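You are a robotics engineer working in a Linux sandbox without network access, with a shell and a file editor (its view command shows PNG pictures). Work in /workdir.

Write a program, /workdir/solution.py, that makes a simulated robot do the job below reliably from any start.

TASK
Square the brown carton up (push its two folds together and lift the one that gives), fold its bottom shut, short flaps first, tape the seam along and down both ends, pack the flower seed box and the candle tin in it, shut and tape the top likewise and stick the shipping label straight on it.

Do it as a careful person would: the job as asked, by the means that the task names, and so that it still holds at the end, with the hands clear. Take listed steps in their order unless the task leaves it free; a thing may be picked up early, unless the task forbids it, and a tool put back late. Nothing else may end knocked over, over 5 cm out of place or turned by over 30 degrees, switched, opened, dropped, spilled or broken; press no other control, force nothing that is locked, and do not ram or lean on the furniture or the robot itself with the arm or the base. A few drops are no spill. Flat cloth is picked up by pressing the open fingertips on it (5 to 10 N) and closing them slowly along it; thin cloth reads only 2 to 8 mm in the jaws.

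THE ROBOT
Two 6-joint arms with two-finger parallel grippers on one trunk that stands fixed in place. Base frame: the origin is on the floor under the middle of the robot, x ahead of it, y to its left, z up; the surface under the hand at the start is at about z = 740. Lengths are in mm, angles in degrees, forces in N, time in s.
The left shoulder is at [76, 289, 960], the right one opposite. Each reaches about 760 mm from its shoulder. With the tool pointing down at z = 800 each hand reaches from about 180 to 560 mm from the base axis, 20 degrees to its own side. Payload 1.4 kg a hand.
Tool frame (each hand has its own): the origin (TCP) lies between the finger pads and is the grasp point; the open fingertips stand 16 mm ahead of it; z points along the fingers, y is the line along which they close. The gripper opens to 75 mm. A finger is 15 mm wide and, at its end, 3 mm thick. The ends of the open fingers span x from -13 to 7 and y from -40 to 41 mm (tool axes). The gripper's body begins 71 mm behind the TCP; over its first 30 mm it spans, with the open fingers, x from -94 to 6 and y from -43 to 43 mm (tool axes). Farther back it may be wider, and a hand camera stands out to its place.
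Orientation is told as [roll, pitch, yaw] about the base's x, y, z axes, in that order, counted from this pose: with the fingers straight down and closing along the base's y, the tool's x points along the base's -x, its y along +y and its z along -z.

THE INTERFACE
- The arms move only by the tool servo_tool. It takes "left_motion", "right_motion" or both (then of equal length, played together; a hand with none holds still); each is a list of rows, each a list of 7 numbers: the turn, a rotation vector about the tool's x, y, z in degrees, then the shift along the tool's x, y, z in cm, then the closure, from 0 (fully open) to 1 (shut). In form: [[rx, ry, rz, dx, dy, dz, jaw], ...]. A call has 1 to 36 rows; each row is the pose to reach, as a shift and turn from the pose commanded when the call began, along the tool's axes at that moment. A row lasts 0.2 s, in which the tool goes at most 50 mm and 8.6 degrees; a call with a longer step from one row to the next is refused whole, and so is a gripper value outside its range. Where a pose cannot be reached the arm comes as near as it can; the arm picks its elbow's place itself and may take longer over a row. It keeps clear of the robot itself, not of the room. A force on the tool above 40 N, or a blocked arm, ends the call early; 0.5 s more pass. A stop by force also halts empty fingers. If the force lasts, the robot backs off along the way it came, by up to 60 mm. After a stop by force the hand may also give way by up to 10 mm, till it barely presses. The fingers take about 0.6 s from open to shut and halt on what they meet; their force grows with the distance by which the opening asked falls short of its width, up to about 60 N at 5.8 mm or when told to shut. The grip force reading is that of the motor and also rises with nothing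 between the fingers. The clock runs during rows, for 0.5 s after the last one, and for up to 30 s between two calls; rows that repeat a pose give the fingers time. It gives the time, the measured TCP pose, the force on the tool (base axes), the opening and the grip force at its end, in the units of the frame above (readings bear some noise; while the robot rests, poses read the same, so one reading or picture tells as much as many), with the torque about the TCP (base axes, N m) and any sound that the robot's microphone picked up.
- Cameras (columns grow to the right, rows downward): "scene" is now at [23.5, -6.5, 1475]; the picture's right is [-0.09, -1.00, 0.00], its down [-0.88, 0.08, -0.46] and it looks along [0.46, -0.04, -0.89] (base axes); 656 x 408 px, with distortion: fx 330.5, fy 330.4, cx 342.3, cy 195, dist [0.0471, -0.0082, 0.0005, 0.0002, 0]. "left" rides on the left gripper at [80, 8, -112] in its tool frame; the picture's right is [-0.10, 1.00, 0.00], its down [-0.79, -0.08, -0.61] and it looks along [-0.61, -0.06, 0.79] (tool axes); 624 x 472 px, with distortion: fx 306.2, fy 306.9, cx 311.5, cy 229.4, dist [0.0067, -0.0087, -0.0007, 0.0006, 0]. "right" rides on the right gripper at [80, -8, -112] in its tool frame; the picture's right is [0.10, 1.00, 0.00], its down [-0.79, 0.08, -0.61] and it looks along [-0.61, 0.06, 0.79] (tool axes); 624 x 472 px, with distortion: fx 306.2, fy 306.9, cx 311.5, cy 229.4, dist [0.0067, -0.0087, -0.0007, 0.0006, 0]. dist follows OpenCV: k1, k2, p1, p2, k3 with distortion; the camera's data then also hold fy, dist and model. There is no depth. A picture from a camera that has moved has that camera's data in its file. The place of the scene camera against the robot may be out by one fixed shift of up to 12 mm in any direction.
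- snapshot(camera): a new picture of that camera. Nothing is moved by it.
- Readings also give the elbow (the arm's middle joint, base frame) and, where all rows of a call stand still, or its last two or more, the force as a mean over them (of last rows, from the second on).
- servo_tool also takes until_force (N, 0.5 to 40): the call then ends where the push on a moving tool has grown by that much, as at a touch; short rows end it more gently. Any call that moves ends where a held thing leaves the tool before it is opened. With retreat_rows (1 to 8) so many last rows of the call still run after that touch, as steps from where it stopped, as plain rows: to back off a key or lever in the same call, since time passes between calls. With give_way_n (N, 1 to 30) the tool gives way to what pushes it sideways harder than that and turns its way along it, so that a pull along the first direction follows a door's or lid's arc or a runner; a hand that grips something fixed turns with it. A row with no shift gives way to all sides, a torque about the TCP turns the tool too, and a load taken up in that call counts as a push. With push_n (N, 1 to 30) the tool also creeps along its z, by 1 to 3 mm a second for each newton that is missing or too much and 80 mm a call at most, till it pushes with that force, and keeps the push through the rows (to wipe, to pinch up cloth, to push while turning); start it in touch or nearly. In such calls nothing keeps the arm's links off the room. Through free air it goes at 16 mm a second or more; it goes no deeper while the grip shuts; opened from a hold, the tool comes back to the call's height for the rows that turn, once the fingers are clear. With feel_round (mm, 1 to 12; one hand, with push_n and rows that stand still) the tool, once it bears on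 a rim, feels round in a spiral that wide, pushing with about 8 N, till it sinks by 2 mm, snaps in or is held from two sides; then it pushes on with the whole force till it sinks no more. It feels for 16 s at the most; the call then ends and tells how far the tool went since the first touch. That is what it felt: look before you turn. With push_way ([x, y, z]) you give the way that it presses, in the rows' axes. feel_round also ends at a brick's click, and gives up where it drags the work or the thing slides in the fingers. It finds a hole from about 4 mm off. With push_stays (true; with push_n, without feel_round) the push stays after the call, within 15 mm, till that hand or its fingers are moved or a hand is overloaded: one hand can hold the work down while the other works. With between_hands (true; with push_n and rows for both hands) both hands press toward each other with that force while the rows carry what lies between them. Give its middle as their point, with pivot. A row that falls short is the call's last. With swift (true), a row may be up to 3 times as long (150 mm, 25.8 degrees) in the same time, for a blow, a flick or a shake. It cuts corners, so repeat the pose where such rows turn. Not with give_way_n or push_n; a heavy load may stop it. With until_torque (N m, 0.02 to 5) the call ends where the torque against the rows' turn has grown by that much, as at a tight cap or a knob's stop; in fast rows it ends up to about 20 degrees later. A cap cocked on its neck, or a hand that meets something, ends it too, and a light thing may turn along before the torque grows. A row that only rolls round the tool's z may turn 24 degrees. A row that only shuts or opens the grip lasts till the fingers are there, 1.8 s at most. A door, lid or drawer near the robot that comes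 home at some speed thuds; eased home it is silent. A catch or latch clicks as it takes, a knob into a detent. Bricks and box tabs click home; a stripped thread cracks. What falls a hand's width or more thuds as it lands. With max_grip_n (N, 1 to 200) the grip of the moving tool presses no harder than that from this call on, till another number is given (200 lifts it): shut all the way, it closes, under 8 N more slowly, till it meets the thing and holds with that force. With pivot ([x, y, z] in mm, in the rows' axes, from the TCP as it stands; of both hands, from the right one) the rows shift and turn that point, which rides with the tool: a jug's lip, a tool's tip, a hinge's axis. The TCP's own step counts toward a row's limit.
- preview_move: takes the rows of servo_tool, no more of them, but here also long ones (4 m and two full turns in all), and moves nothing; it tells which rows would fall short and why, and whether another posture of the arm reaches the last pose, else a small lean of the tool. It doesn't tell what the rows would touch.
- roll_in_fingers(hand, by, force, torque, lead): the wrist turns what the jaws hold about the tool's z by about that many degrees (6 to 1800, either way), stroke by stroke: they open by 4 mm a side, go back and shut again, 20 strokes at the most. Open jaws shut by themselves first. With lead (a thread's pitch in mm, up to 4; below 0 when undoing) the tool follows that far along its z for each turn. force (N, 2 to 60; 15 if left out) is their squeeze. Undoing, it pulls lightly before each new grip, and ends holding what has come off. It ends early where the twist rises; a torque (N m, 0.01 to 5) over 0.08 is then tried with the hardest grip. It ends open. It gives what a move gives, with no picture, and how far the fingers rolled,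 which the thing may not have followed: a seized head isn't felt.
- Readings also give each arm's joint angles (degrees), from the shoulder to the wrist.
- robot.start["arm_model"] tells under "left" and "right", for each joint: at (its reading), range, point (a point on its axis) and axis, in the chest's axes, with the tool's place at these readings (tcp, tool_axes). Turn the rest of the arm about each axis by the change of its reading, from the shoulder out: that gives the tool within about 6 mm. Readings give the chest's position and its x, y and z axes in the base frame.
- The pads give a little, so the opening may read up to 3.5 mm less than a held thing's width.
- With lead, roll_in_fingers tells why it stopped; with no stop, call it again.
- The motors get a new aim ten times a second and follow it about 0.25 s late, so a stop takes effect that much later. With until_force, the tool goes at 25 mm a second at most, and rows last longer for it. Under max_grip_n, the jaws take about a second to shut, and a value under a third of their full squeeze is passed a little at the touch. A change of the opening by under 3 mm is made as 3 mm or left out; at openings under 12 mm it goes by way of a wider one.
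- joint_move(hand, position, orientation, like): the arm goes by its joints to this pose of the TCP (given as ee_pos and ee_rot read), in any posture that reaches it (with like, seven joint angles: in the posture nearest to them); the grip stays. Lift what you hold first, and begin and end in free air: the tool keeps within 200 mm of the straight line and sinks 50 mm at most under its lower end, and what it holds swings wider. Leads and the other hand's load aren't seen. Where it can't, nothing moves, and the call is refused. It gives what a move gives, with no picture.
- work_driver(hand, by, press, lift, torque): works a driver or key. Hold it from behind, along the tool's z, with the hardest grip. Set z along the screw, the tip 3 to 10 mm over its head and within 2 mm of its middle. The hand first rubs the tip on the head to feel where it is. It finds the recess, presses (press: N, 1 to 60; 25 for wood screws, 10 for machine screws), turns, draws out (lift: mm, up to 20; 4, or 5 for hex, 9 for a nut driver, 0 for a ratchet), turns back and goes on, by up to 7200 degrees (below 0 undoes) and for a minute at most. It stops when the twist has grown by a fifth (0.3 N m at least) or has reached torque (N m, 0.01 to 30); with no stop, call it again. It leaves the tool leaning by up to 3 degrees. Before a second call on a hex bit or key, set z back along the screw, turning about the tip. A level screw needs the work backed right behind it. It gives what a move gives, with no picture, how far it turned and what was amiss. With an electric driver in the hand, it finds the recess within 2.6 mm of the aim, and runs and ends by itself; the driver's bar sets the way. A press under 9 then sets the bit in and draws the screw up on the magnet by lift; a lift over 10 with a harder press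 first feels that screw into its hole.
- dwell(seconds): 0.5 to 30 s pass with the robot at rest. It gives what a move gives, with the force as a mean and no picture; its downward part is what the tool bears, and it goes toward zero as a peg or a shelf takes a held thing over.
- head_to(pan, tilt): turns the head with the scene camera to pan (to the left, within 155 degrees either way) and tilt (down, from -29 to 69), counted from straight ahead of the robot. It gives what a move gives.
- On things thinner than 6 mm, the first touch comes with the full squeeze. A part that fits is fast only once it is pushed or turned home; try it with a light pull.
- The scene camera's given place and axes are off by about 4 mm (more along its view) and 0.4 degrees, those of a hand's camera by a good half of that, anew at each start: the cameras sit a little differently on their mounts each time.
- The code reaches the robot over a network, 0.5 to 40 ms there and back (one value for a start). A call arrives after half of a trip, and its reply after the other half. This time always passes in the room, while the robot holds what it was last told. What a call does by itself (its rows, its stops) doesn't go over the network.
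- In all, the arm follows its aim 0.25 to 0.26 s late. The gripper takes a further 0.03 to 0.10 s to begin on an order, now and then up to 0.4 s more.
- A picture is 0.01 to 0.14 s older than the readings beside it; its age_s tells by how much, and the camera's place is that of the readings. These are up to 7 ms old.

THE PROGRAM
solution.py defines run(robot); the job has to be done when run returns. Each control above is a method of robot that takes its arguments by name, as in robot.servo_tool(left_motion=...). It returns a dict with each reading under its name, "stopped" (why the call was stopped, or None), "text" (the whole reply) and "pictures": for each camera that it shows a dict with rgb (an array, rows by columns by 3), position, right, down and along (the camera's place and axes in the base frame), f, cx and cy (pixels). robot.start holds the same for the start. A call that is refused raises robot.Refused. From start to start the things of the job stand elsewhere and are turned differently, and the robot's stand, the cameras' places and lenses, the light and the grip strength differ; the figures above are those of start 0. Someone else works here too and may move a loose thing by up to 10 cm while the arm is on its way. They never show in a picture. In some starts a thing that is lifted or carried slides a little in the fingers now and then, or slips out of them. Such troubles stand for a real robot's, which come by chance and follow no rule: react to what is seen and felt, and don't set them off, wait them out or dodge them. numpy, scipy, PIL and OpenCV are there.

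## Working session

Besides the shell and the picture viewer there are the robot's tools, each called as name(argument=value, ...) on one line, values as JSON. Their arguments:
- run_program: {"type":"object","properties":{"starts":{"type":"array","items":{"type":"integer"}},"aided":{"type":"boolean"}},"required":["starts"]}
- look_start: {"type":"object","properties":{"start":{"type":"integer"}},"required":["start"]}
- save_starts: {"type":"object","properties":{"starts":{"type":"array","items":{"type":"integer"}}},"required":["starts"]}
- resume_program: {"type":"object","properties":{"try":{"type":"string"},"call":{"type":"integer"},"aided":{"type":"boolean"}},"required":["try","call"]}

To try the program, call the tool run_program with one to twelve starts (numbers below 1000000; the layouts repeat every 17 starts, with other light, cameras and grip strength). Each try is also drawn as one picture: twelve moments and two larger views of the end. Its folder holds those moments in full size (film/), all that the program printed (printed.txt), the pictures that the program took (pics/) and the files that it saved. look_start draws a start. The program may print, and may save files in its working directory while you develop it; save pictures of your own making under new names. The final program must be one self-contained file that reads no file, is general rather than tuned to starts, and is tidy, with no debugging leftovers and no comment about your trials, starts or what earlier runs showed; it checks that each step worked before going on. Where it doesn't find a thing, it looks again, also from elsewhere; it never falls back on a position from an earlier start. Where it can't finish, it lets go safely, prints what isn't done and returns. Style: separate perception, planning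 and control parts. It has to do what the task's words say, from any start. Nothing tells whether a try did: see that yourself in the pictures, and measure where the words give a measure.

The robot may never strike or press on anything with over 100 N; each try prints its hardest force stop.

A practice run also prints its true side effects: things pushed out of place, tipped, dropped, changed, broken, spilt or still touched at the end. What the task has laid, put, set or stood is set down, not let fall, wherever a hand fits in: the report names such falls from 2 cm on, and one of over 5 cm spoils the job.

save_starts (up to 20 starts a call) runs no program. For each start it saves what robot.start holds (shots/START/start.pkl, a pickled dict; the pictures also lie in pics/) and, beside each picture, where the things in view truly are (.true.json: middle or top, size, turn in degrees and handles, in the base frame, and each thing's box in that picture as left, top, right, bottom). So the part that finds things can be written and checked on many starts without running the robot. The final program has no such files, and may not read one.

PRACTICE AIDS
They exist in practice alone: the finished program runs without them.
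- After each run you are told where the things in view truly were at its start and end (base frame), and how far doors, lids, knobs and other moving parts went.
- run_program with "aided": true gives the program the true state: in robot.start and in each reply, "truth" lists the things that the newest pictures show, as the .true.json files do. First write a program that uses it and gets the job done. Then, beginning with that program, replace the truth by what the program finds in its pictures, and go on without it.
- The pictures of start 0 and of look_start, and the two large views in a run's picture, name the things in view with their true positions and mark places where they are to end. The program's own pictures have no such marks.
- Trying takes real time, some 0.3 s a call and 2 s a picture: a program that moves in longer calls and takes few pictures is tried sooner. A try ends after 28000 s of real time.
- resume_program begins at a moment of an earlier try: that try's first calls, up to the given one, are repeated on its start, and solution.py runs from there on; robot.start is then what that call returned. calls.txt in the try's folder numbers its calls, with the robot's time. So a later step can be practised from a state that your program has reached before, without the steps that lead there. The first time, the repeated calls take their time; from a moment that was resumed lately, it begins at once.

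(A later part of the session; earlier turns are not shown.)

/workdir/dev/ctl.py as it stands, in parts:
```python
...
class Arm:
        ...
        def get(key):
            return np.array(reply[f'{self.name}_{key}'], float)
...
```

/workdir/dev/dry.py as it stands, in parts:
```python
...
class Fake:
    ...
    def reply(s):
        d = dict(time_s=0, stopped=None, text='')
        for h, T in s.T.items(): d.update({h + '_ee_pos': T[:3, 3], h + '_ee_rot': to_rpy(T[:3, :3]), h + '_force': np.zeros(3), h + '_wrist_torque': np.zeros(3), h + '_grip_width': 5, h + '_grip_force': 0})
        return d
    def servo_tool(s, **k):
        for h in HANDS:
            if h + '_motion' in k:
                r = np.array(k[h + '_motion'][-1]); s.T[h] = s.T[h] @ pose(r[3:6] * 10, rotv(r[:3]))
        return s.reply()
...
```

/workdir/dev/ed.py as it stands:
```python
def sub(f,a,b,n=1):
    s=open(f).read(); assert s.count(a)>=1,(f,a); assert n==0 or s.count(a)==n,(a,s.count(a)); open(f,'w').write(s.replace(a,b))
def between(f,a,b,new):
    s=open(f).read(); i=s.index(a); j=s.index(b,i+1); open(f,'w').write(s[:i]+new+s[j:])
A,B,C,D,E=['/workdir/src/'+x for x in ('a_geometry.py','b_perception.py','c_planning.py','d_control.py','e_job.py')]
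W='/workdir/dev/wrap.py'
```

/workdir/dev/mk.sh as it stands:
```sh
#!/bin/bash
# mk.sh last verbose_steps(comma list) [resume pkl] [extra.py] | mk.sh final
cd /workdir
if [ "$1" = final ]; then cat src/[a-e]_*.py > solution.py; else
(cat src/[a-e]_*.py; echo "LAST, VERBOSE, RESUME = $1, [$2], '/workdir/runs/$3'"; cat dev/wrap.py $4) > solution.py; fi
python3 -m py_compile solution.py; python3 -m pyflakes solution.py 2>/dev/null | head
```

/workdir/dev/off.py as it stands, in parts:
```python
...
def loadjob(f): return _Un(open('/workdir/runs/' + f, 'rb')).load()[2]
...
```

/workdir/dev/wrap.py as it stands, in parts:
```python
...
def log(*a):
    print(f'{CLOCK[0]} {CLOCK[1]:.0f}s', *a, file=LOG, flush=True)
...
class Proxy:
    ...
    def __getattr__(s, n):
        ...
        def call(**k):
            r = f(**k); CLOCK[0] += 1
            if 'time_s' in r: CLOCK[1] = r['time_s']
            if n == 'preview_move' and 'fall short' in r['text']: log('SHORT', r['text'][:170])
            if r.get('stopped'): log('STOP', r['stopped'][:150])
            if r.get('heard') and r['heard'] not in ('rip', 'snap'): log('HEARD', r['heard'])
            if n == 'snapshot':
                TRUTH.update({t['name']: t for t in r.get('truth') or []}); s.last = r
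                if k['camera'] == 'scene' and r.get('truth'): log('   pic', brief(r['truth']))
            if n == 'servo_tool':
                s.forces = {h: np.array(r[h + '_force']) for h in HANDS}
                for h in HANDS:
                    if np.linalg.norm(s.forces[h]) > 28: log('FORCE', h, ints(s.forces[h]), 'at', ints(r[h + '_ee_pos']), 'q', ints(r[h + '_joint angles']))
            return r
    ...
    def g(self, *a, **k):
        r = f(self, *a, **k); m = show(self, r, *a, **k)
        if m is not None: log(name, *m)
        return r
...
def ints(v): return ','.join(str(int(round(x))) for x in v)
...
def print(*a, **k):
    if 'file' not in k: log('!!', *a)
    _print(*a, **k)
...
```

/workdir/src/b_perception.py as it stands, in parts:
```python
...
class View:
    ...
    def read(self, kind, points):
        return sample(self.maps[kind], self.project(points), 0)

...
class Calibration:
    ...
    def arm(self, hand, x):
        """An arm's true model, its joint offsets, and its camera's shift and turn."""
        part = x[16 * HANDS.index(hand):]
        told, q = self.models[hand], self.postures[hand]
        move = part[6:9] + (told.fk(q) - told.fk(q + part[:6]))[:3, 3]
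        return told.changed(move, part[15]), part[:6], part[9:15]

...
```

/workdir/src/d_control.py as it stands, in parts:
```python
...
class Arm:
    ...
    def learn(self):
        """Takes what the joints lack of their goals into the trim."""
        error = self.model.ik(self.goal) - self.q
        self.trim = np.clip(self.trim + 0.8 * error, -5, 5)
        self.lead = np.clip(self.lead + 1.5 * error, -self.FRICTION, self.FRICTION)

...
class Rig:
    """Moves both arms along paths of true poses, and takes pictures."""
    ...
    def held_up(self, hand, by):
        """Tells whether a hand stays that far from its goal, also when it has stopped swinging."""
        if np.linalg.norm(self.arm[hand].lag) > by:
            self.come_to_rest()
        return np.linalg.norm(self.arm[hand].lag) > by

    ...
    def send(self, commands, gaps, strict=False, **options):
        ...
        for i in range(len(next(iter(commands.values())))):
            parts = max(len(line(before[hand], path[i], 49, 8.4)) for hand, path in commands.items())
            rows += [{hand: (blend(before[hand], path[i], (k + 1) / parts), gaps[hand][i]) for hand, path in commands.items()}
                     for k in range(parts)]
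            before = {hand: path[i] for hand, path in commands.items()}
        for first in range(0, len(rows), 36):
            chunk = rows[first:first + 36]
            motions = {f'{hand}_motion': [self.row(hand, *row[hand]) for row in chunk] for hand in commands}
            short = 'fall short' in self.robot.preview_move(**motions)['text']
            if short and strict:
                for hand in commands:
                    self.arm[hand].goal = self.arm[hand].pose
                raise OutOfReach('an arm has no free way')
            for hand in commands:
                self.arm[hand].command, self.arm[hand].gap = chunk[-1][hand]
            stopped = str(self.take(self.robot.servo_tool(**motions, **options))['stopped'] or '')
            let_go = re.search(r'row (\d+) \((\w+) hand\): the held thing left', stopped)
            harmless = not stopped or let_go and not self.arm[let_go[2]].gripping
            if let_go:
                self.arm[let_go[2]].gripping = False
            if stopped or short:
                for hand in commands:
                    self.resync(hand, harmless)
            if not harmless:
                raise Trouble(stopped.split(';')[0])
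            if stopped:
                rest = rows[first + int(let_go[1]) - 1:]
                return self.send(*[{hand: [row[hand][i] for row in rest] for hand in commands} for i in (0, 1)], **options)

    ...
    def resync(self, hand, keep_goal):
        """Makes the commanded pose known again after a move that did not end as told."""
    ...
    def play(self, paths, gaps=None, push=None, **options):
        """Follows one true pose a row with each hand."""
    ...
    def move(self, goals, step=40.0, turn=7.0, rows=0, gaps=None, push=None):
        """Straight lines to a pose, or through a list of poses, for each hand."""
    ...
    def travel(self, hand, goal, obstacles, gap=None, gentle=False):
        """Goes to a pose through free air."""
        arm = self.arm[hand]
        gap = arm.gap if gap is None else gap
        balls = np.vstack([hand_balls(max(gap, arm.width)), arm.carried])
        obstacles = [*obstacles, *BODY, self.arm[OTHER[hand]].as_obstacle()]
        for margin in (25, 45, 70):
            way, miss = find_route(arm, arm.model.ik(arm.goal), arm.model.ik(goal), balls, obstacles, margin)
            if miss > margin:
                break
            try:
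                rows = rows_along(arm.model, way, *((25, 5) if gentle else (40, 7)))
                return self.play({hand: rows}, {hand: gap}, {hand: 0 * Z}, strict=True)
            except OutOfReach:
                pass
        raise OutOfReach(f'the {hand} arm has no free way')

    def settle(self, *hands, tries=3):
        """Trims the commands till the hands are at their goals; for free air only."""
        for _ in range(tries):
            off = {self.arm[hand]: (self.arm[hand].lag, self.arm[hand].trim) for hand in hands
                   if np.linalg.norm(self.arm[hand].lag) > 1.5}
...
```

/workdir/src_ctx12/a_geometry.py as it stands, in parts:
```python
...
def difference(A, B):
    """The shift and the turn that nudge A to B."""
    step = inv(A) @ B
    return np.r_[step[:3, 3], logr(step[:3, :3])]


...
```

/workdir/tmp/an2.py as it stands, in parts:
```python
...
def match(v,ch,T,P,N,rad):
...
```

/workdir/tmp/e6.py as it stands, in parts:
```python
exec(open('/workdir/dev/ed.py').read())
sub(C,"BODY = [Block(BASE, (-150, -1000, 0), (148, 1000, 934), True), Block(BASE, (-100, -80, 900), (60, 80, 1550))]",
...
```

```bash
cd /workdir && for r in 093_start58 093_start62 093_start61; do echo $r; grep -n "STOP\|SHORT\|!!" runs/$r/log.txt | cut -c1-260 | head -8; grep -n "joint_move" runs/$r/calls.txt | cut -c1-200; done; cat > tmp/t.py <<'E'
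exec(open('/workdir/dev/off.py').read())
for run in ('093_start58','093_start62','093_start59','093_start63'):
  for i in range(17):
    try: job=loadjob(f'{run}/state{i}.pkl')
    except Exception: continue
    print(run,i,*[(h[0],difference(a.reading,a.command),a.trim) for h,a in job.rig.arm.items()])
E
python3 tmp/t.py | sed 's/array//g'
```

```text
093_start58
291:1077 1112s !! trouble: the fingers have missed the label
298:1112 1145s !! trouble: the fingers have missed the label
305:1149 1180s !! trouble: the fingers have missed the label
312:1184 1213s !! trouble: the fingers have missed the label
319:1219 1245s !! trouble: the fingers have missed the label
320:1227 1258s !! not done: stick the label on
093_start62
24:82 121s !! trouble: the right hand is held up by something
26:92 130s !! trouble: the right hand is held up by something
28:102 138s !! trouble: the right hand is held up by something
30:112 146s !! trouble: the right hand is held up by something
36:126 163s !! trouble: the flower seed box is not to be seen
38:134 176s !! trouble: the right hand is held up by something
40:146 192s !! trouble: the right hand is held up by something
42:156 200s !! trouble: the right hand is held up by something
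093_start61
33:111 141s SHORT right hand would fall short: row 29, 30, 31, 32 (row 29: the arm would meet the other arm; short by 14.0 mm and 2.0 degrees; no clear posture reaches the last pose from h
34:112 141s SHORT right hand would fall short: row 30, 31, 32, 33 (row 30: the arm would meet the other arm; short by 3.0 mm and 0.0 degrees; no clear posture reaches the last pose from he
35:113 141s SHORT right hand would fall short: row 28, 29, 30, 31 (row 28: the arm would meet the other arm; short by 16.0 mm and 2.0 degrees; no clear posture reaches the last pose from h
36:114 141s SHORT right hand would fall short: row 29, 30, 31, 32 (row 29: the arm would meet the other arm; short by 14.0 mm and 2.0 degrees; no clear posture reaches the last pose from h
37:115 141s SHORT right hand would fall short: row 30, 31, 32, 33 (row 30: the arm would meet the other arm; short by 3.0 mm and 0.0 degrees; no clear posture reaches the last pose from he
38:116 141s SHORT right hand would fall short: row 28, 29, 30, 31 (row 28: the arm would meet the other arm; short by 16.0 mm and 2.0 degrees; no clear posture reaches the last pose from h
39:116 141s !! trouble: the right arm has no free way
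40:121 148s SHORT right hand would fall short: row 34, 35, 36 (row 34: the arm would meet the other arm; short by 7.0 mm and 1.0 degrees; no clear posture reaches the last pose from here; 
129:129 165.0 s joint_move
093_start58 0 ('l', ([0., 0., 0., 0., 0., 0.]), ([0., 0., 0., 0., 0., 0.])) ('r', ([0., 0., 0., 0., 0., 0.]), ([0., 0., 0., 0., 0., 0.]))
093_start58 1 ('l', ([2.2, 2. , 0.3, 0.2, 0.3, 0.1]), ([0., 0., 0., 0., 0., 0.])) ('r', ([ 1.6, -1.3, -1.9, -0.1, -0.6,  0.3]), ([0., 0., 0., 0., 0., 0.]))
093_start58 2 ('l', ([ 3.7, -0.3, -0.3,  0.5,  0.2,  0.2]), ([0., 0., 0., 0., 0., 0.])) ('r', ([-0.7, -0.6, -1.4, -0.5, -0.1,  0.1]), ([0., 0., 0., 0., 0., 0.]))
093_start58 3 ('l', ([ 3.7, -0.3, -0.3,  0.5,  0.2,  0.2]), ([0., 0., 0., 0., 0., 0.])) ('r', ([-0.7, -0.6, -1.4, -0.5, -0.1,  0.1]), ([0., 0., 0., 0., 0., 0.]))
093_start58 4 ('l', ([ 0.1, -0.9, -2.8,  0.1, -0.2,  0.6]), ([-0.1, -0.7, -0.3,  0.1, -0.4,  0.1])) ('r', ([-0.5, -0.5, -1.6, -0.6, -0.1,  0. ]), ([0., 0., 0., 0., 0., 0.]))
093_start58 5 ('l', ([ 0.1, -0.9, -2.8,  0.1, -0.2,  0.6]), ([-0.1, -0.7, -0.3,  0.1, -0.4,  0.1])) ('r', ([-0.5, -0.5, -1.6, -0.6, -0.1,  0. ]), ([0., 0., 0., 0., 0., 0.]))
093_start58 6 ('l', ([ 4.1,  0.4,  1.1,  0.3,  0.2, -0. ]), ([-0.1, -0.1,  0.2, -0.2,  0.1,  0.1])) ('r', ([-1. , -1.8, -5.5,  0.1, -0.6,  0.3]), ([-0. , -0. , -0.1, -0.4, -0.1, -0.4]))
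093_start58 7 ('l', ([3.1, 0.8, 0. , 0.4, 0.4, 0.2]), ([-0.1, -0.1,  0.2, -0.2,  0.1,  0.1])) ('r', ([-0.9, -1.5, -3.2, -0.1, -0.4,  0.1]), ([-0. , -0. , -0.1, -0.4, -0.1, -0.4]))
093_start58 8 ('l', ([ 3.4,  0.3, -0. , -0.3,  0.4, -0.4]), ([ 0.1, -0.3,  0.4, -0.3, -0.1,  0. ])) ('r', ([ 2.2, -2.4, -0.8,  0.4, -0.3,  0.4]), ([-0. , -0. , -0.1, -0.4, -0.1, -0.4]))
093_start58 9 ('l', ([ 3.5,  0.1, -0. , -0.3,  0.4, -0.3]), ([ 0.1, -0.3,  0.4, -0.3, -0.1,  0. ])) ('r', ([-0.7,  1.8, -0.7, -0. , -0.6,  0.1]), ([-0. , -0. , -0.1, -0.4, -0.1, -0.4]))
093_start58 10 ('l', ([ 2.7, -2. ,  0.3,  0.4,  0.4,  0.2]), ([-0. , -0.5,  0.1, -0.2, -0. , -0.2])) ('r', ([ 1.3, -2.9,  1.5,  0.2,  0.6, -0.3]), ([ 0.2,  0. , -0. ,  0. ,  0. , -0.1]))
093_start58 11 ('l', ([ 3. ,  0.2,  1. , -0.4,  0.5, -0.7]), ([ 0.2,  0.4, -0. ,  0.2,  0.2,  0.1])) ('r', ([ 3.1, -1.4, -1.4,  0.3,  0. ,  0.7]), ([-0.2,  0.2, -0.5,  0.4, -0.1, -1. ]))
093_start58 12 ('l', ([ 2.2,  1.7,  0.5, -0.3,  0.3,  0.2]), ([ 0.3, -0. , -0.3, -0.3,  0.1,  0.2])) ('r', ([-3.4, -2.4, -3. , -0.2, -1.2,  0.3]), ([-0.1, -0.2, -0.4,  0.4,  0. , -0.8]))
093_start58 13 ('l', ([ 2.6,  0.6,  1.6, -0.3,  0.5, -0.6]), ([ 0.2, -0.1, -0.1, -0.5,  0.1, -0.1])) ('r', ([-3.2, -2.5, -2.9, -0.2, -1.2,  0.2]), ([-0.1, -0.2, -0.4,  0.4,  0. , -0.8]))
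093_start58 14 ('l', ([ 3.3,  1.5, -0.1, -0.2,  0.1, -0.5]), ([ 0.1, -0.6,  0.2, -0.7, -0.1,  0.3])) ('r', ([-3.1, -2.5, -2.8, -0.2, -1.2,  0.3]), ([-0.1, -0.2, -0.4,  0.4,  0. , -0.8]))
093_start58 15 ('l', ([ 5.1, -2.4,  1.2,  0.3,  0.4,  0.2]), ([ 0.2, -0.1, -0.2, -0. ,  0.1,  0.1])) ('r', ([-0.7, -3.5, -3.6,  0.3, -0.6,  0.3]), ([ 0. , -0.5, -0.3,  0.2,  0.1, -0.3]))
093_start58 16 ('l', ([ 2.3,  0.6,  2. , -0.3,  0.2, -0.5]), ([ 0. ,  0.5, -0.2, -0.2,  0.1,  0.1])) ('r', ([-12.1,  -1.4, -15.5,   0.4,   3.4,   0.4]), ([-0.1,  0. ,  0.4,  0.3,  0.1,  0.3]))
093_start62 0 ('l', ([0., 0., 0., 0., 0., 0.]), ([0., 0., 0., 0., 0., 0.])) ('r', ([0., 0., 0., 0., 0., 0.]), ([0., 0., 0., 0., 0., 0.]))
093_start62 1 ('l', ([ 4. , -1.5,  0.5,  0.3,  0.4, -0.2]), ([0., 0., 0., 0., 0., 0.])) ('r', ([ 1.1, -0.7,  0.2, -0.2, -0.6, -0.3]), ([0., 0., 0., 0., 0., 0.]))
093_start62 2 ('l', ([ 2.1,  0.2,  1.4,  0.4,  0.2, -0.4]), ([0., 0., 0., 0., 0., 0.])) ('r', ([-0.8, -0.8, -1.6, -0.4,  0.1, -0.1]), ([0., 0., 0., 0., 0., 0.]))
093_start62 3 ('l', ([ 2.1,  0.2,  1.4,  0.4,  0.2, -0.4]), ([0., 0., 0., 0., 0., 0.])) ('r', ([-0.8, -0.8, -1.6, -0.4,  0.1, -0.1]), ([0., 0., 0., 0., 0., 0.]))
093_start59 0 ('l', ([0., 0., 0., 0., 0., 0.]), ([0., 0., 0., 0., 0., 0.])) ('r', ([0., 0., 0., 0., 0., 0.]), ([0., 0., 0., 0., 0., 0.]))
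093_start59 1 ('l', ([ 1.5,  0.8,  1.2, -0.1,  0.2,  0.2]), ([0., 0., 0., 0., 0., 0.])) ('r', ([ 0.6,  0.6, -1.3, -0.1, -0.3, -0.2]), ([0., 0., 0., 0., 0., 0.]))
093_start59 2 ('l', ([2.3, 0. , 0.6, 0.4, 0.4, 0.1]), ([0., 0., 0., 0., 0., 0.])) ('r', ([-2.1, -0.5,  0.3, -0.6,  0. , -0.3]), ([0., 0., 0., 0., 0., 0.]))
093_start59 3 ('l', ([2.3, 0. , 0.6, 0.4, 0.4, 0.1]), ([0., 0., 0., 0., 0., 0.])) ('r', ([-2.1, -0.5,  0.3, -0.6,  0. , -0.3]), ([0., 0., 0., 0., 0., 0.]))
093_start59 4 ('l', ([ 2.6, -0. ,  0.9, -0.1,  0.4,  0.2]), ([-0.1, -0.8, -0.1,  0.2, -0.2, -0.1])) ('r', ([-2.1, -0.2,  0.3, -0.6,  0. , -0.2]), ([0., 0., 0., 0., 0., 0.]))
093_start59 5 ('l', ([ 2.6, -0. ,  0.9, -0.1,  0.4,  0.2]), ([-0.1, -0.8, -0.1,  0.2, -0.2, -0.1])) ('r', ([-2.1, -0.2,  0.3, -0.6,  0. , -0.2]), ([0., 0., 0., 0., 0., 0.]))
093_start59 6 ('l', ([ 3.1,  0.3,  0.8, -0. ,  0.2, -0.2]), ([-0.1,  0.3, -0.6,  0.2, -0.1,  0.3])) ('r', ([-1.6, -0.4, -4.9,  0. , -0.7, -0.2]), ([ 0.1, -0.2, -0.3,  0.2,  0.2, -0.2]))
093_start59 7 ('l', ([2.2, 0.3, 1.2, 0.3, 0.3, 0.1]), ([-0.1,  0.3, -0.6,  0.2, -0.1,  0.3])) ('r', ([-1.5,  0.5, -1.4, -0.2, -0. , -0.2]), ([ 0.1, -0.2, -0.3,  0.2,  0.2, -0.2]))
093_start59 8 ('l', ([ 1.9,  1.3,  0.2, -0.2,  0.4, -0.2]), ([-0.1,  0.3, -0.6,  0.2, -0.1,  0.3])) ('r', ([ 1. , -1. , -1.4,  0.7, -0.3,  0.2]), ([ 0.1, -0.2, -0.3,  0.2,  0.2, -0.2]))
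093_start59 9 ('l', ([ 1.9,  1. ,  0.3, -0.1,  0.4, -0.1]), ([-0.1,  0.3, -0.6,  0.2, -0.1,  0.3])) ('r', ([-0.3,  1.9, -1. , -0.4, -0.7,  0.1]), ([ 0.1, -0.2, -0.3,  0.2,  0.2, -0.2]))
093_start59 10 ('l', ([ 2.2,  0.9,  2.4,  0.1,  0.6, -0.1]), ([-0. , -0.2,  0.1,  0. ,  0.1, -0.3])) ('r', ([ 3.1, -1.2,  3. ,  0.2,  1. ,  0.1]), ([ 0. , -0.5, -0.1, -0. ,  0.2, -0.2]))
093_start59 11 ('l', ([ 2.2,  1.2,  1.3, -0.1,  0.4, -0.3]), ([-0.1, -0. ,  0.5,  0.2,  0.2, -0. ])) ('r', ([ 3.6, -1.5, -0.8,  0.3,  0.4,  0.5]), ([ 0.1, -0.4, -0.7,  0.7,  0.1, -0.4]))
093_start59 12 ('l', ([ 2.1,  1.7,  1.3, -0.4,  0.4,  0.4]), ([-0.1, -0.1,  0.1, -0. , -0.3, -0. ])) ('r', ([ 3.8, -1.9, -0.3,  0.3,  0. , -0.1]), ([-0.1, -0.4, -0.6,  0.2, -0.3, -0. ]))
093_start59 13 ('l', ([ 2.9,  1.6,  1.4, -0.5,  0.3, -0.5]), ([ 0.1, -0.8, -0.2, -0.2, -0.2, -0.4])) ('r', ([ 3.9, -2. , -0.4,  0.3, -0.1, -0.2]), ([-0.1, -0.4, -0.6,  0.2, -0.3, -0. ]))
093_start59 14 ('l', ([ 2.7,  1.6,  1.4, -0.3,  0.3, -0.4]), ([-0. , -0.8,  0.3, -0.8,  0. ,  0.1])) ('r', ([ 3.9, -2. , -0.4,  0.3, -0.1, -0.2]), ([-0.1, -0.4, -0.6,  0.2, -0.3, -0. ]))
093_start59 15 ('l', ([ 2.4,  0.5,  0.5,  0.3,  0.3, -0.1]), ([-0.1, -0. ,  0.1, -0.3, -0.4, -0.2])) ('r', ([ 0.5, -2.9, -3.2,  0.2, -0.8,  0. ]), ([-0.1, -0. , -0.3,  0.2, -0.1, -0.1]))
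093_start59 16 ('l', ([ 1.7,  1.4,  0.2, -0.4,  0.2, -0.5]), ([-0.1, -0.1,  0.4, -0.4, -0.1, -0.2])) ('r', ([ 3.2, -1.3, -0.2,  0.2,  0.2,  0.7]), ([-0. , -0.5, -0. ,  0. ,  0.3, -0.4]))
093_start63 0 ('l', ([0., 0., 0., 0., 0., 0.]), ([0., 0., 0., 0., 0., 0.])) ('r', ([0., 0., 0., 0., 0., 0.]), ([0., 0., 0., 0., 0., 0.]))
093_start63 1 ('l', ([ 1.3, -1.3,  1.8,  0.1, -0.4,  0.1]), ([0., 0., 0., 0., 0., 0.])) ('r', ([ 2.4, -1.5, -1. , -0.1, -0.4, -0.3]), ([0., 0., 0., 0., 0., 0.]))
093_start63 2 ('l', ([ 1.6, -2.4,  0.9,  0.4,  0.1,  0. ]), ([0., 0., 0., 0., 0., 0.])) ('r', ([-0.9, -0.4, -0.3, -0.4,  0. ,  0.4]), ([0., 0., 0., 0., 0., 0.]))
093_start63 3 ('l', ([ 1.6, -2.4,  0.9,  0.4,  0.1,  0. ]), ([0., 0., 0., 0., 0., 0.])) ('r', ([-0.9, -0.4, -0.3, -0.4,  0. ,  0.4]), ([0., 0., 0., 0., 0., 0.]))
093_start63 4 ('l', ([ 0.7,  2.4, -0.9,  0.2,  0.5, -0.2]), ([-0.1, -0. , -0.2,  0. ,  0.1, -0.1])) ('r', ([-0.8, -0.4, -0.3, -0.4,  0. ,  0.4]), ([0., 0., 0., 0., 0., 0.]))
093_start63 5 ('l', ([ 0.7,  2.4, -0.9,  0.2,  0.5, -0.2]), ([-0.1, -0. , -0.2,  0. ,  0.1, -0.1])) ('r', ([-0.8, -0.4, -0.3, -0.4,  0. ,  0.4]), ([0., 0., 0., 0., 0., 0.]))
093_start63 6 ('l', ([ 1.4, -1.3,  0.3,  0.2,  0.4, -0.2]), ([-0.1, -0.2,  0.4, -0.5, -0.3, -0.4])) ('r', ([-0.9, -2.7, -3.8, -0.1, -0.9,  0.1]), ([0., 0., 0., 0., 0., 0.]))
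093_start63 7 ('l', ([ 3.5,  1.4, -0.6,  0.4,  0.2,  0.1]), ([-0.1, -0.2,  0.4, -0.5, -0.3, -0.4])) ('r', ([-1. , -2.3, -1.1, -0.3, -0.2, -0. ]), ([0., 0., 0., 0., 0., 0.]))
093_start63 8 ('l', ([ 3.9,  1.7,  2.2, -0.4,  0.6, -0. ]), ([-0. , -0. ,  0.2, -0.2,  0. , -0.3])) ('r', ([ 3.2, -0.8, -0.5,  0.3,  0. ,  0.5]), ([ 0.1, -0.5, -0.1,  0.1, -0.1,  0.1]))
093_start63 9 ('l', ([ 2.9,  1.7,  2.1, -0.4,  0.6, -0. ]), ([-0. , -0. ,  0.2, -0.2,  0. , -0.3])) ('r', ([ 4.3, -2.2,  0.6, -0.3, -0.2,  0.6]), ([ 0.1, -0.3, -0.5,  1.1,  0. ,  0.8]))
093_start63 10 ('l', ([3.9, 2.8, 1.1, 0.4, 0.3, 0. ]), ([-0. , -0.3,  0. ,  0. , -0.1, -0.3])) ('r', ([ 2.6, -2.8, -0.9,  0. ,  0.6, -0. ]), ([-0. , -0.5,  0.3, -0.3, -0.2, -0.1]))
093_start63 11 ('l', ([ 3.9,  1.1,  1.3, -0.3,  0.2, -0.3]), ([-0.1,  0.3, -0.3,  0.5, -0.1, -0.1])) ('r', ([ 2.8, -2.9,  1.3,  0.2,  0.2,  0.5]), ([-0.3, -0.2,  0.6, -0.3, -0.5, -0.2]))
093_start63 12 ('l', ([ 2.9,  1.4,  2.1, -0.1,  0.2, -0.2]), ([ 0.1, -0.4, -0.1, -0.3,  0.2,  0.1])) ('r', ([ 3.3, -1.1, -2.5,  0.3, -0.2, -0.2]), ([-0.3, -0.5,  0.4, -0.2, -0.2, -0.3]))
093_start63 13 ('l', ([ 3.5,  2.3,  0.7, -0.4,  0.1, -0.4]), ([-0. , -0.9, -0.7, -0.1, -0.2,  0.2])) ('r', ([ 3.3, -1.1, -2.6,  0.3, -0.3, -0.2]), ([-0.3, -0.5,  0.4, -0.2, -0.2, -0.3]))
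093_start63 14 ('l', ([ 3. ,  1.7,  1.1, -0.5,  0.5, -0.6]), ([-0. , -0.1, -0.7,  0. , -0.1, -0.3])) ('r', ([ 3.3, -1.1, -2.6,  0.3, -0.3, -0.2]), ([-0.3, -0.5,  0.4, -0.2, -0.2, -0.3]))
093_start63 15 ('l', ([ 1.6, -0.8,  0.6,  0.6,  0.3, -0.1]), ([ 0.1, -0.3, -0.2,  0.1,  0.1,  0. ])) ('r', ([-1.2, -2.8, -4.3,  0.3, -0.6,  0.1]), ([ 0.1, -0.1, -1. ,  0.1,  0.2, -0.3]))
093_start63 16 ('l', ([ 3.3,  1.5, -1. , -0.4,  0.2, -0.7]), ([ 0.1,  0.4, -0.7,  0.3,  0.3,  0.2])) ('r', ([ 3.1,  0.2, -1.3,  0.3,  0.1,  0.5]), ([ 0.2,  0. , -0.8, -0. ,  0.4, -0. ]))
```

```bash
cd /workdir && sed -n 15,26p runs/093_start62/log.txt | cut -c1-200; awk '/== step 15/,/== step 16/' runs/093_start58/log.txt | cut -c1-110 | tr '\n' ';' | sed 's/ roll / /g; s/\. */ /g'
```

```text
52 72s plan_places [[395, -115, -90], [400, -125, -90], [430, -130, 0], [375, -60, -90], [430, -110, 12]]
52 72s == step 3 set the flower seed box aside
52 72s find flower seed box [418.9 -30.9  19.5] [] q0.90 true [ 419.  -30. -161.]
52 72s best_grip left flower seed box 9.6
52 72s best_grip right flower seed box 15.2
62 98s   refit q0.91 d7
62 98s approach right flower seed box [423.8 -26.4  19.4]
74 108s grip right 41.2
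82 121s settle ('right', '335,208,787', 'lag', '16,24,25', '59,82,20,78,98,99')
82 121s !! trouble: the right hand is held up by something
92 130s settle ('right', '335,208,787', 'lag', '16,28,25', '59,81,23,77,98,99')
92 130s !! trouble: the right hand is held up by something
871 948s == step 15 tape the top;871 948s find carton [ 434 6 -115 1   14 5] [93 86 49 53 ] q0 92;871 948s find tape gun [ 521 -646 8   -5 3] [] q0 76;882 957s   refit q0 75 d13;882 957s approach right tape gun [ 533 1 -648 2   -4 8];896 965s grip right 21 7;915 989s    pic BT=51 FT=53 LB=90 LT=91 RT=89 w=88;915 989s   refit q0 41 d4;915 989s roller off [ 0 5 -8 8  1 2];916 989s    pic BT=51 FT=53 LB=90 LT=91 RT=89 w=88;916 989s   refit q0 92 d1;932 1002s 122 -52 [137 -3 -51 ] ;934 1003s 125 -52 [129 0 -51 ] ;936 1004s 125 -42 [127 0 -42 ] r;938 1005s 125 -32 [127 -0 -37 ] ;940 1006s 125 -22 [127 0 -25 ] ;942 1007s 125 -12 [127 -0 -12 ] r;944 1008s 127 -10 [133 -0 -11 ] ;946 1010s 127 16 [134 -0 17 ] ;948 1011s 102 16 [108 0 12 ] r;950 1012s 102 9 [110 1 8 ] ;952 1013s 102 9 [108 -1 6 ] ;954 1014s 90 9 [93 2 5 ] r;956 1015s 78 9 [81 1 5 ] ;958 1016s 66 9 [68 1 5 ] r;960 1017s 58 9 [60 0 5 ] r;964 1021s held_up 1,0,1;966 1022s 46 9 [48 1 5 ] ;968 1023s 34 9 [36 -1 5 ] r;970 1024s 22 9 [23 0 5 ] r;972 1025s 10 9 [11 -0 5 ] ;974 1026s -2 9 [ 1 -0 4 ] r;976 1027s -14 9 [-11 -0 4 ] r;978 1028s -26 9 [-25 -1 4 ] ;980 1029s -38 9 [-36 1 4 ] r;982 1030s -50 9 [-50 0 4 ] r;984 1031s -62 9 [-63 1 4 ] ;986 1032s -74 9 [-74 0 4 ] r;988 1033s -76 9 [-76 -0 4 ] ;996 1041s -88 9 [-87 -1 3 ] r;998 1042s -100 9 [-99 -0 3 ] ;1000 1043s -102 16 [-98 -1 11 ] ;1002 1045s -133 16 [-129 -0 10 ] ;1004 1046s -133 -17 [-128 -1 -25 ] ;1006 1047s -120 -17 [-120 4 -28 ] ;1008 1049s -123 -18 [-117 -1 -25 ] r;1010 1050s -123 -26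 [-118 -1 -33 ] ;1012 1051s -123 -35 [-118 -1 -41 ] ;1014 1052s -123 -44 [-118 1 -51 ] r;1016 1053s HEARD snap, rip;1016 1053s -123 -53 [-118 0 -60 ] sr;1018 1054s -140 -48 [-132 -0 -49 ] ;1024 1059s held_up -1,0,5;1049 1089s    pic RT=90 w=88 c[461, -188, 792] y-165 t90;1049 1089s find carton [ 435 9 -115 2   14 8] [93 89 79 87 ] q0 96;1049 1089s tape length 67;1049 1089s find tape gun [ 523 1 -647 7   -6 8] [] q0 76;1049 1089s == step 16 stick the label on;
```

```bash
cd /workdir; sed -n 1018,1050p runs/093_start58/calls.txt | tr '\n' ';'; cat > dev/x_text.py <<'E'
_take = Rig.take
def take(g, r):
    _take(g, r)
    extra = [l for l in r['text'].split('\n') if l.strip() and not re.match(r'(time_s|left_|right_|chest|head)', l)]
    log('   take', *[f'{h[0]} {ints(a.command[:3,3]-a.reading[:3,3])} {np.linalg.norm(difference(a.reading, a.command)[3:]):.1f}' for h, a in g.arm.items()], ints(r['right_joint angles']), '|'.join(extra)[:260]); return r
Rig.take = take
E
dev/mk.sh 16 "" 093_start58/state15.pkl dev/x_text.py
```

```text
1018 1054.3 s servo_tool;1019 1054.3 s preview_move;1020 1055.9 s servo_tool;1021 1055.9 s preview_move;1022 1057.4 s servo_tool;1023 1057.5 s preview_move;1024 1059.4 s servo_tool;1025 1060.0 s preview_move;1026 1067.7 s servo_tool;1027 1067.8 s preview_move;1028 1068.7 s servo_tool;1029 1068.7 s preview_move;1030 1075.0 s servo_tool;1031 1075.0 s preview_move;1032 1075.7 s servo_tool;1033 1075.8 s preview_move;1034 1076.5 s servo_tool;1035 1076.5 s preview_move;1036 1077.3 s servo_tool;1037 1077.3 s preview_move;1038 1079.4 s servo_tool;1039 1079.5 s preview_move;1040 1080.4 s servo_tool;1041 1080.4 s preview_move;1042 1081.8 s servo_tool;1043 1081.8 s preview_move;1044 1083.1 s servo_tool;1045 1083.2 s preview_move;1046 1086.3 s servo_tool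;1047 1086.3 s preview_move;1048 1089.3 s servo_tool;1049 1089.3 s snapshot;1050 1091.8 s preview_move;
```

resume_program(try="093_start58", call=871)

```text
start 58: the program ran to its end; ended at 1081 s after 162 calls; force stops 0; side effects: none; picture: runs/097_start58/film.png
truly, at the start (base frame, mm): brown carton middle [439.0, -166.0, 742.0], turned -104.0 degrees; flower seed box middle [393.0, 54.0, 760.0], turned -5.0 degrees; brown carton inside top [396.0, -155.0, 818.0], turned -104.0 degrees; candle tin middle [365.0, 161.0, 761.0], turned 73.0 degrees; shipping label middle [621.0, 59.0, 815.0], turned -82.0 degrees; brown carton front bottom flap middle [353.0, -144.0, 742.0], turned to 0.0 degrees (shut 90.0, open 0.0); spare tape roll middle [435.0, 305.0, 764.0], turned -90.0 degrees; brown carton left bottom flap middle [365.0, -111.0, 748.0], turned to 0.0 degrees (shut 90.0, open 0.0); brown carton back bottom flap middle [315.0, -289.0, 751.0], turned to 0.0 degrees (shut 90.0, open 0.0); brown carton left wall middle [447.0, -132.0, 748.0], turned to 2.0 degrees (shut 90.0, open 0.0); brown carton back wall middle [401.0, -311.0, 751.0], turned to 178.0 degrees (shut 90.0, open 0.0); brown carton left top flap middle [530.0, -153.0, 748.0], turned to 0.0 degrees (shut 90.0, open 0.0); brown carton front top flap middle [525.0, -188.0, 742.0], turned to 0.0 degrees (shut 90.0, open 0.0); brown carton back top flap middle [487.0, -333.0, 751.0], turned to 0.0 degrees (shut 90.0, open 0.0); label feeder middle [646.0, 63.0, 777.0], turned -82.0 degrees; spare printer roll middle [655.0, 275.0, 780.0], turned -90.0 degrees
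truly, at the end (base frame, mm): brown carton middle [461.0, -188.0, 792.0], turned -165.0 degrees; flower seed box middle [451.0, -160.0, 767.0], turned 14.0 degrees; brown carton inside top [440.0, -114.0, 748.0], turned -165.0 degrees; candle tin middle [417.0, -100.0, 766.0], turned -88.0 degrees; shipping label middle [621.0, 59.0, 815.0], turned -82.0 degrees; spare tape roll middle [435.0, 305.0, 764.0], turned -90.0 degrees; brown carton right wall middle [330.0, -143.0, 792.0], turned to 87.9 degrees (shut 90.0, open 0.0); brown carton right top flap middle [366.0, -132.0, 839.0], turned to 90.2 degrees (shut 90.0, open 0.0); green tape gun middle [529.0, -647.0, 769.0], turned -7.0 degrees; brown carton back wall middle [415.0, -41.0, 792.0], turned to 92.1 degrees (shut 90.0, open 0.0)
truly, parts that move: brown carton front bottom flap turns from 90 (shut) to 0 (open) degrees: 0 at the start, -0.9 to 90.3 on the way, 90 at the end; brown carton left bottom flap turns from 90 (shut) to 0 (open) degrees: 0 at the start, 0 to 141.3 on the way, 89.7 at the end; brown carton back bottom flap turns from 90 (shut) to 0 (open) degrees: 0 at the start, -11.2 to 90.3 on the way, 90 at the end; brown carton left wall turns from 90 (shut) to 0 (open) degrees: 2 at the start, 2 to 135 on the way, 87.9 at the end; brown carton back wall turns from 90 (shut) to 0 (open) degrees: 178 at the start, 45 to 178 on the way, 92.1 at the end; brown carton left top flap turns from 90 (shut) to 0 (open) degrees: 0 at the start, 0 to 149.3 on the way, 90.7 at the end; brown carton front top flap turns from 90 (shut) to 0 (open) degrees: 0 at the start, -1.2 to 90.3 on the way, 90.3 at the end; brown carton back top flap turns from 90 (shut) to 0 (open) degrees: 0 at the start, -1.4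 to 90.3 on the way, 90.3 at the end
[15:871] end [1033, 1080.8]
```

```bash
cd /workdir && grep take runs/097_start58/log.txt | cut -c1-330 | (head -3; echo; tail -16)
```

```text
874 952s    take l -5,-2,-2 0.6 r 2,1,-4 0.6 -46,46,0,73,29,69,-35 right joints allow a turn about the tool's z of: [160.0, -80.0]
876 952s    take l -5,-2,-2 0.6 r 0,4,-6 0.9 -46,46,0,75,28,69,-34 right joints allow a turn about the tool's z of: [150.0, -80.0]
878 953s    take l -5,-2,-2 0.6 r 0,2,-4 0.6 -46,46,0,73,30,69,-34 right joints allow a turn about the tool's z of: [150.0, -80.0]

1002 1045s    take l -73,59,-105 24.2 r 18,-2,20 13.4 -12,-17,0,156,44,23,34 left joints allow a turn about the tool's z of: [110.0, -130.0]|right joints allow a turn about the tool's z of: [90.0, -20.0]|heard: rip
1004 1046s    take l -73,59,-105 24.2 r 18,-2,19 13.5 -12,-15,0,157,41,23,34 left joints allow a turn about the tool's z of: [110.0, -130.0]|right joints allow a turn about the tool's z of: [90.0, -10.0]|heard: snap, rip
1006 1047s    take l -58,60,-100 22.3 r 4,1,13 4.3 -11,-17,0,150,51,27,40 left joints allow a turn about the tool's z of: [110.0, -130.0]|right joints allow a turn about the tool's z of: [80.0, -40.0]
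1008 1048s    take l -58,60,-100 22.2 r 2,1,16 4.4 -11,-26,0,136,77,27,38 right joints allow a turn about the tool's z of: [80.0, -190.0]|heard: snap
1010 1050s    take l 1,-2,9 1.1 r 3,0,16 4.4 -11,-26,0,136,77,27,38 left joints allow a turn about the tool's z of: [110.0, -120.0]
1012 1052s    take l -3,3,1 0.2 r 3,0,16 4.4 -11,-26,0,136,77,27,38 left joints allow a turn about the tool's z of: [110.0, -130.0]
1014 1060s    take l -3,3,1 0.2 r 21,-4,14 5.6 -21,4,0,151,-10,79,-17 right joints allow a turn about the tool's z of: [140.0, -100.0]
1016 1061s    take l -3,3,1 0.2 r 20,-5,12 5.0 -20,5,0,154,-12,80,-18 right joints allow a turn about the tool's z of: [140.0, -100.0]
1018 1067s    take l -3,3,1 0.2 r 18,-11,24 5.2 -44,52,0,75,22,71,-33 right joints allow a turn about the tool's z of: [150.0, -80.0]
1020 1068s    take l -3,3,1 0.2 r 17,-10,24 5.2 -44,53,0,74,23,71,-32 right joints allow a turn about the tool's z of: [150.0, -80.0]
1022 1070s    take l -3,3,1 0.2 r 10,-5,9 3.1 -44,56,0,76,16,71,-32 right joints allow a turn about the tool's z of: [150.0, -80.0]
1024 1072s    take l -3,3,1 0.2 r -9,9,-14 3.3 -44,56,0,76,16,71,-32 right joints allow a turn about the tool's z of: [150.0, -80.0]
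1026 1073s    take l -3,3,1 0.2 r -10,10,-15 3.6 -44,56,0,76,16,71,-32 right hand out of reach, approached as far as the arm can: row 1 (row 1: the arm can't take that pose from this posture; short by 0.0 mm and 4.0 degrees)|right joints allow a turn about the tool's z of: [150.0, -80.0]
1028 1075s    take l -3,3,1 0.2 r 6,-8,11 2.6 -44,45,0,79,23,71,-32 right joints allow a turn about the tool's z of: [150.0, -80.0]
1030 1078s    take l -4,0,-2 0.6 r 6,-8,12 2.6 -44,45,0,79,23,71,-32 left joints allow a turn about the tool's z of: [130.0, -130.0]
1032 1081s    take l -4,0,-2 0.6 r 5,-9,19 3.8 -59,-5,0,110,64,90,-8 right joints allow a turn about the tool's z of: [130.0, -110.0]
```

```bash
cd /workdir && cat > tmp/e.py <<'E'
exec(open('/workdir/dev/ed.py').read())
sub(D,"0.8 * error, -5, 5)","0.8 * error, -3, 3)")
sub(D,'''            short = 'fall short' in self.robot.preview_move(**motions)['text']
            if short and strict:
''','''            forecast = self.robot.preview_move(**motions)['text']
            if strict and 'fall short' in forecast:
''')
sub(D,'''            stopped = str(self.take(self.robot.servo_tool(**motions, **options))['stopped'] or '')
''','''            reply = self.take(self.robot.servo_tool(**motions, **options))
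            stopped = str(reply['stopped'] or '')
''')
sub(D,'''            if stopped or short:
                for hand in commands:
                    self.resync(hand, harmless)
''','''            for hand in commands:
                if stopped or f'{hand} hand would fall short' in forecast or f'{hand} hand out of reach' in reply['text']:
                    self.resync(hand, harmless)
''')
sub(D,'''                return self.play({hand: rows}, {hand: gap}, {hand: 0 * Z}, strict=True)
            except OutOfReach:
                pass
''','''                self.play({hand: rows}, {hand: gap}, {hand: 0 * Z}, strict=True)
            except OutOfReach:
                continue
            if self.held_up(hand, 18):
                arm.trim = np.zeros(6)
                self.resync(hand, False)
                self.move({hand: goal}, 10)
            return
''')
sub(W,"            if r.get('stopped'):","            if n == 'servo_tool' and 'out of reach' in r['text']: log('REACH', r['text'][r['text'].index('out of reach') - 11:][:190].split(chr(10))[0])\n            if n == 'joint_move': log('RESYNC', k['hand'])\n            if r.get('stopped'):")
E
python3 tmp/e.py; grep -h SHORT runs/0[89]*/log.txt | cut -d' ' -f3-8 | sort | uniq -c; dev/mk.sh 17 ""
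```

```text
     11 SHORT left hand would fall short:
    187 SHORT right hand would fall short:
```

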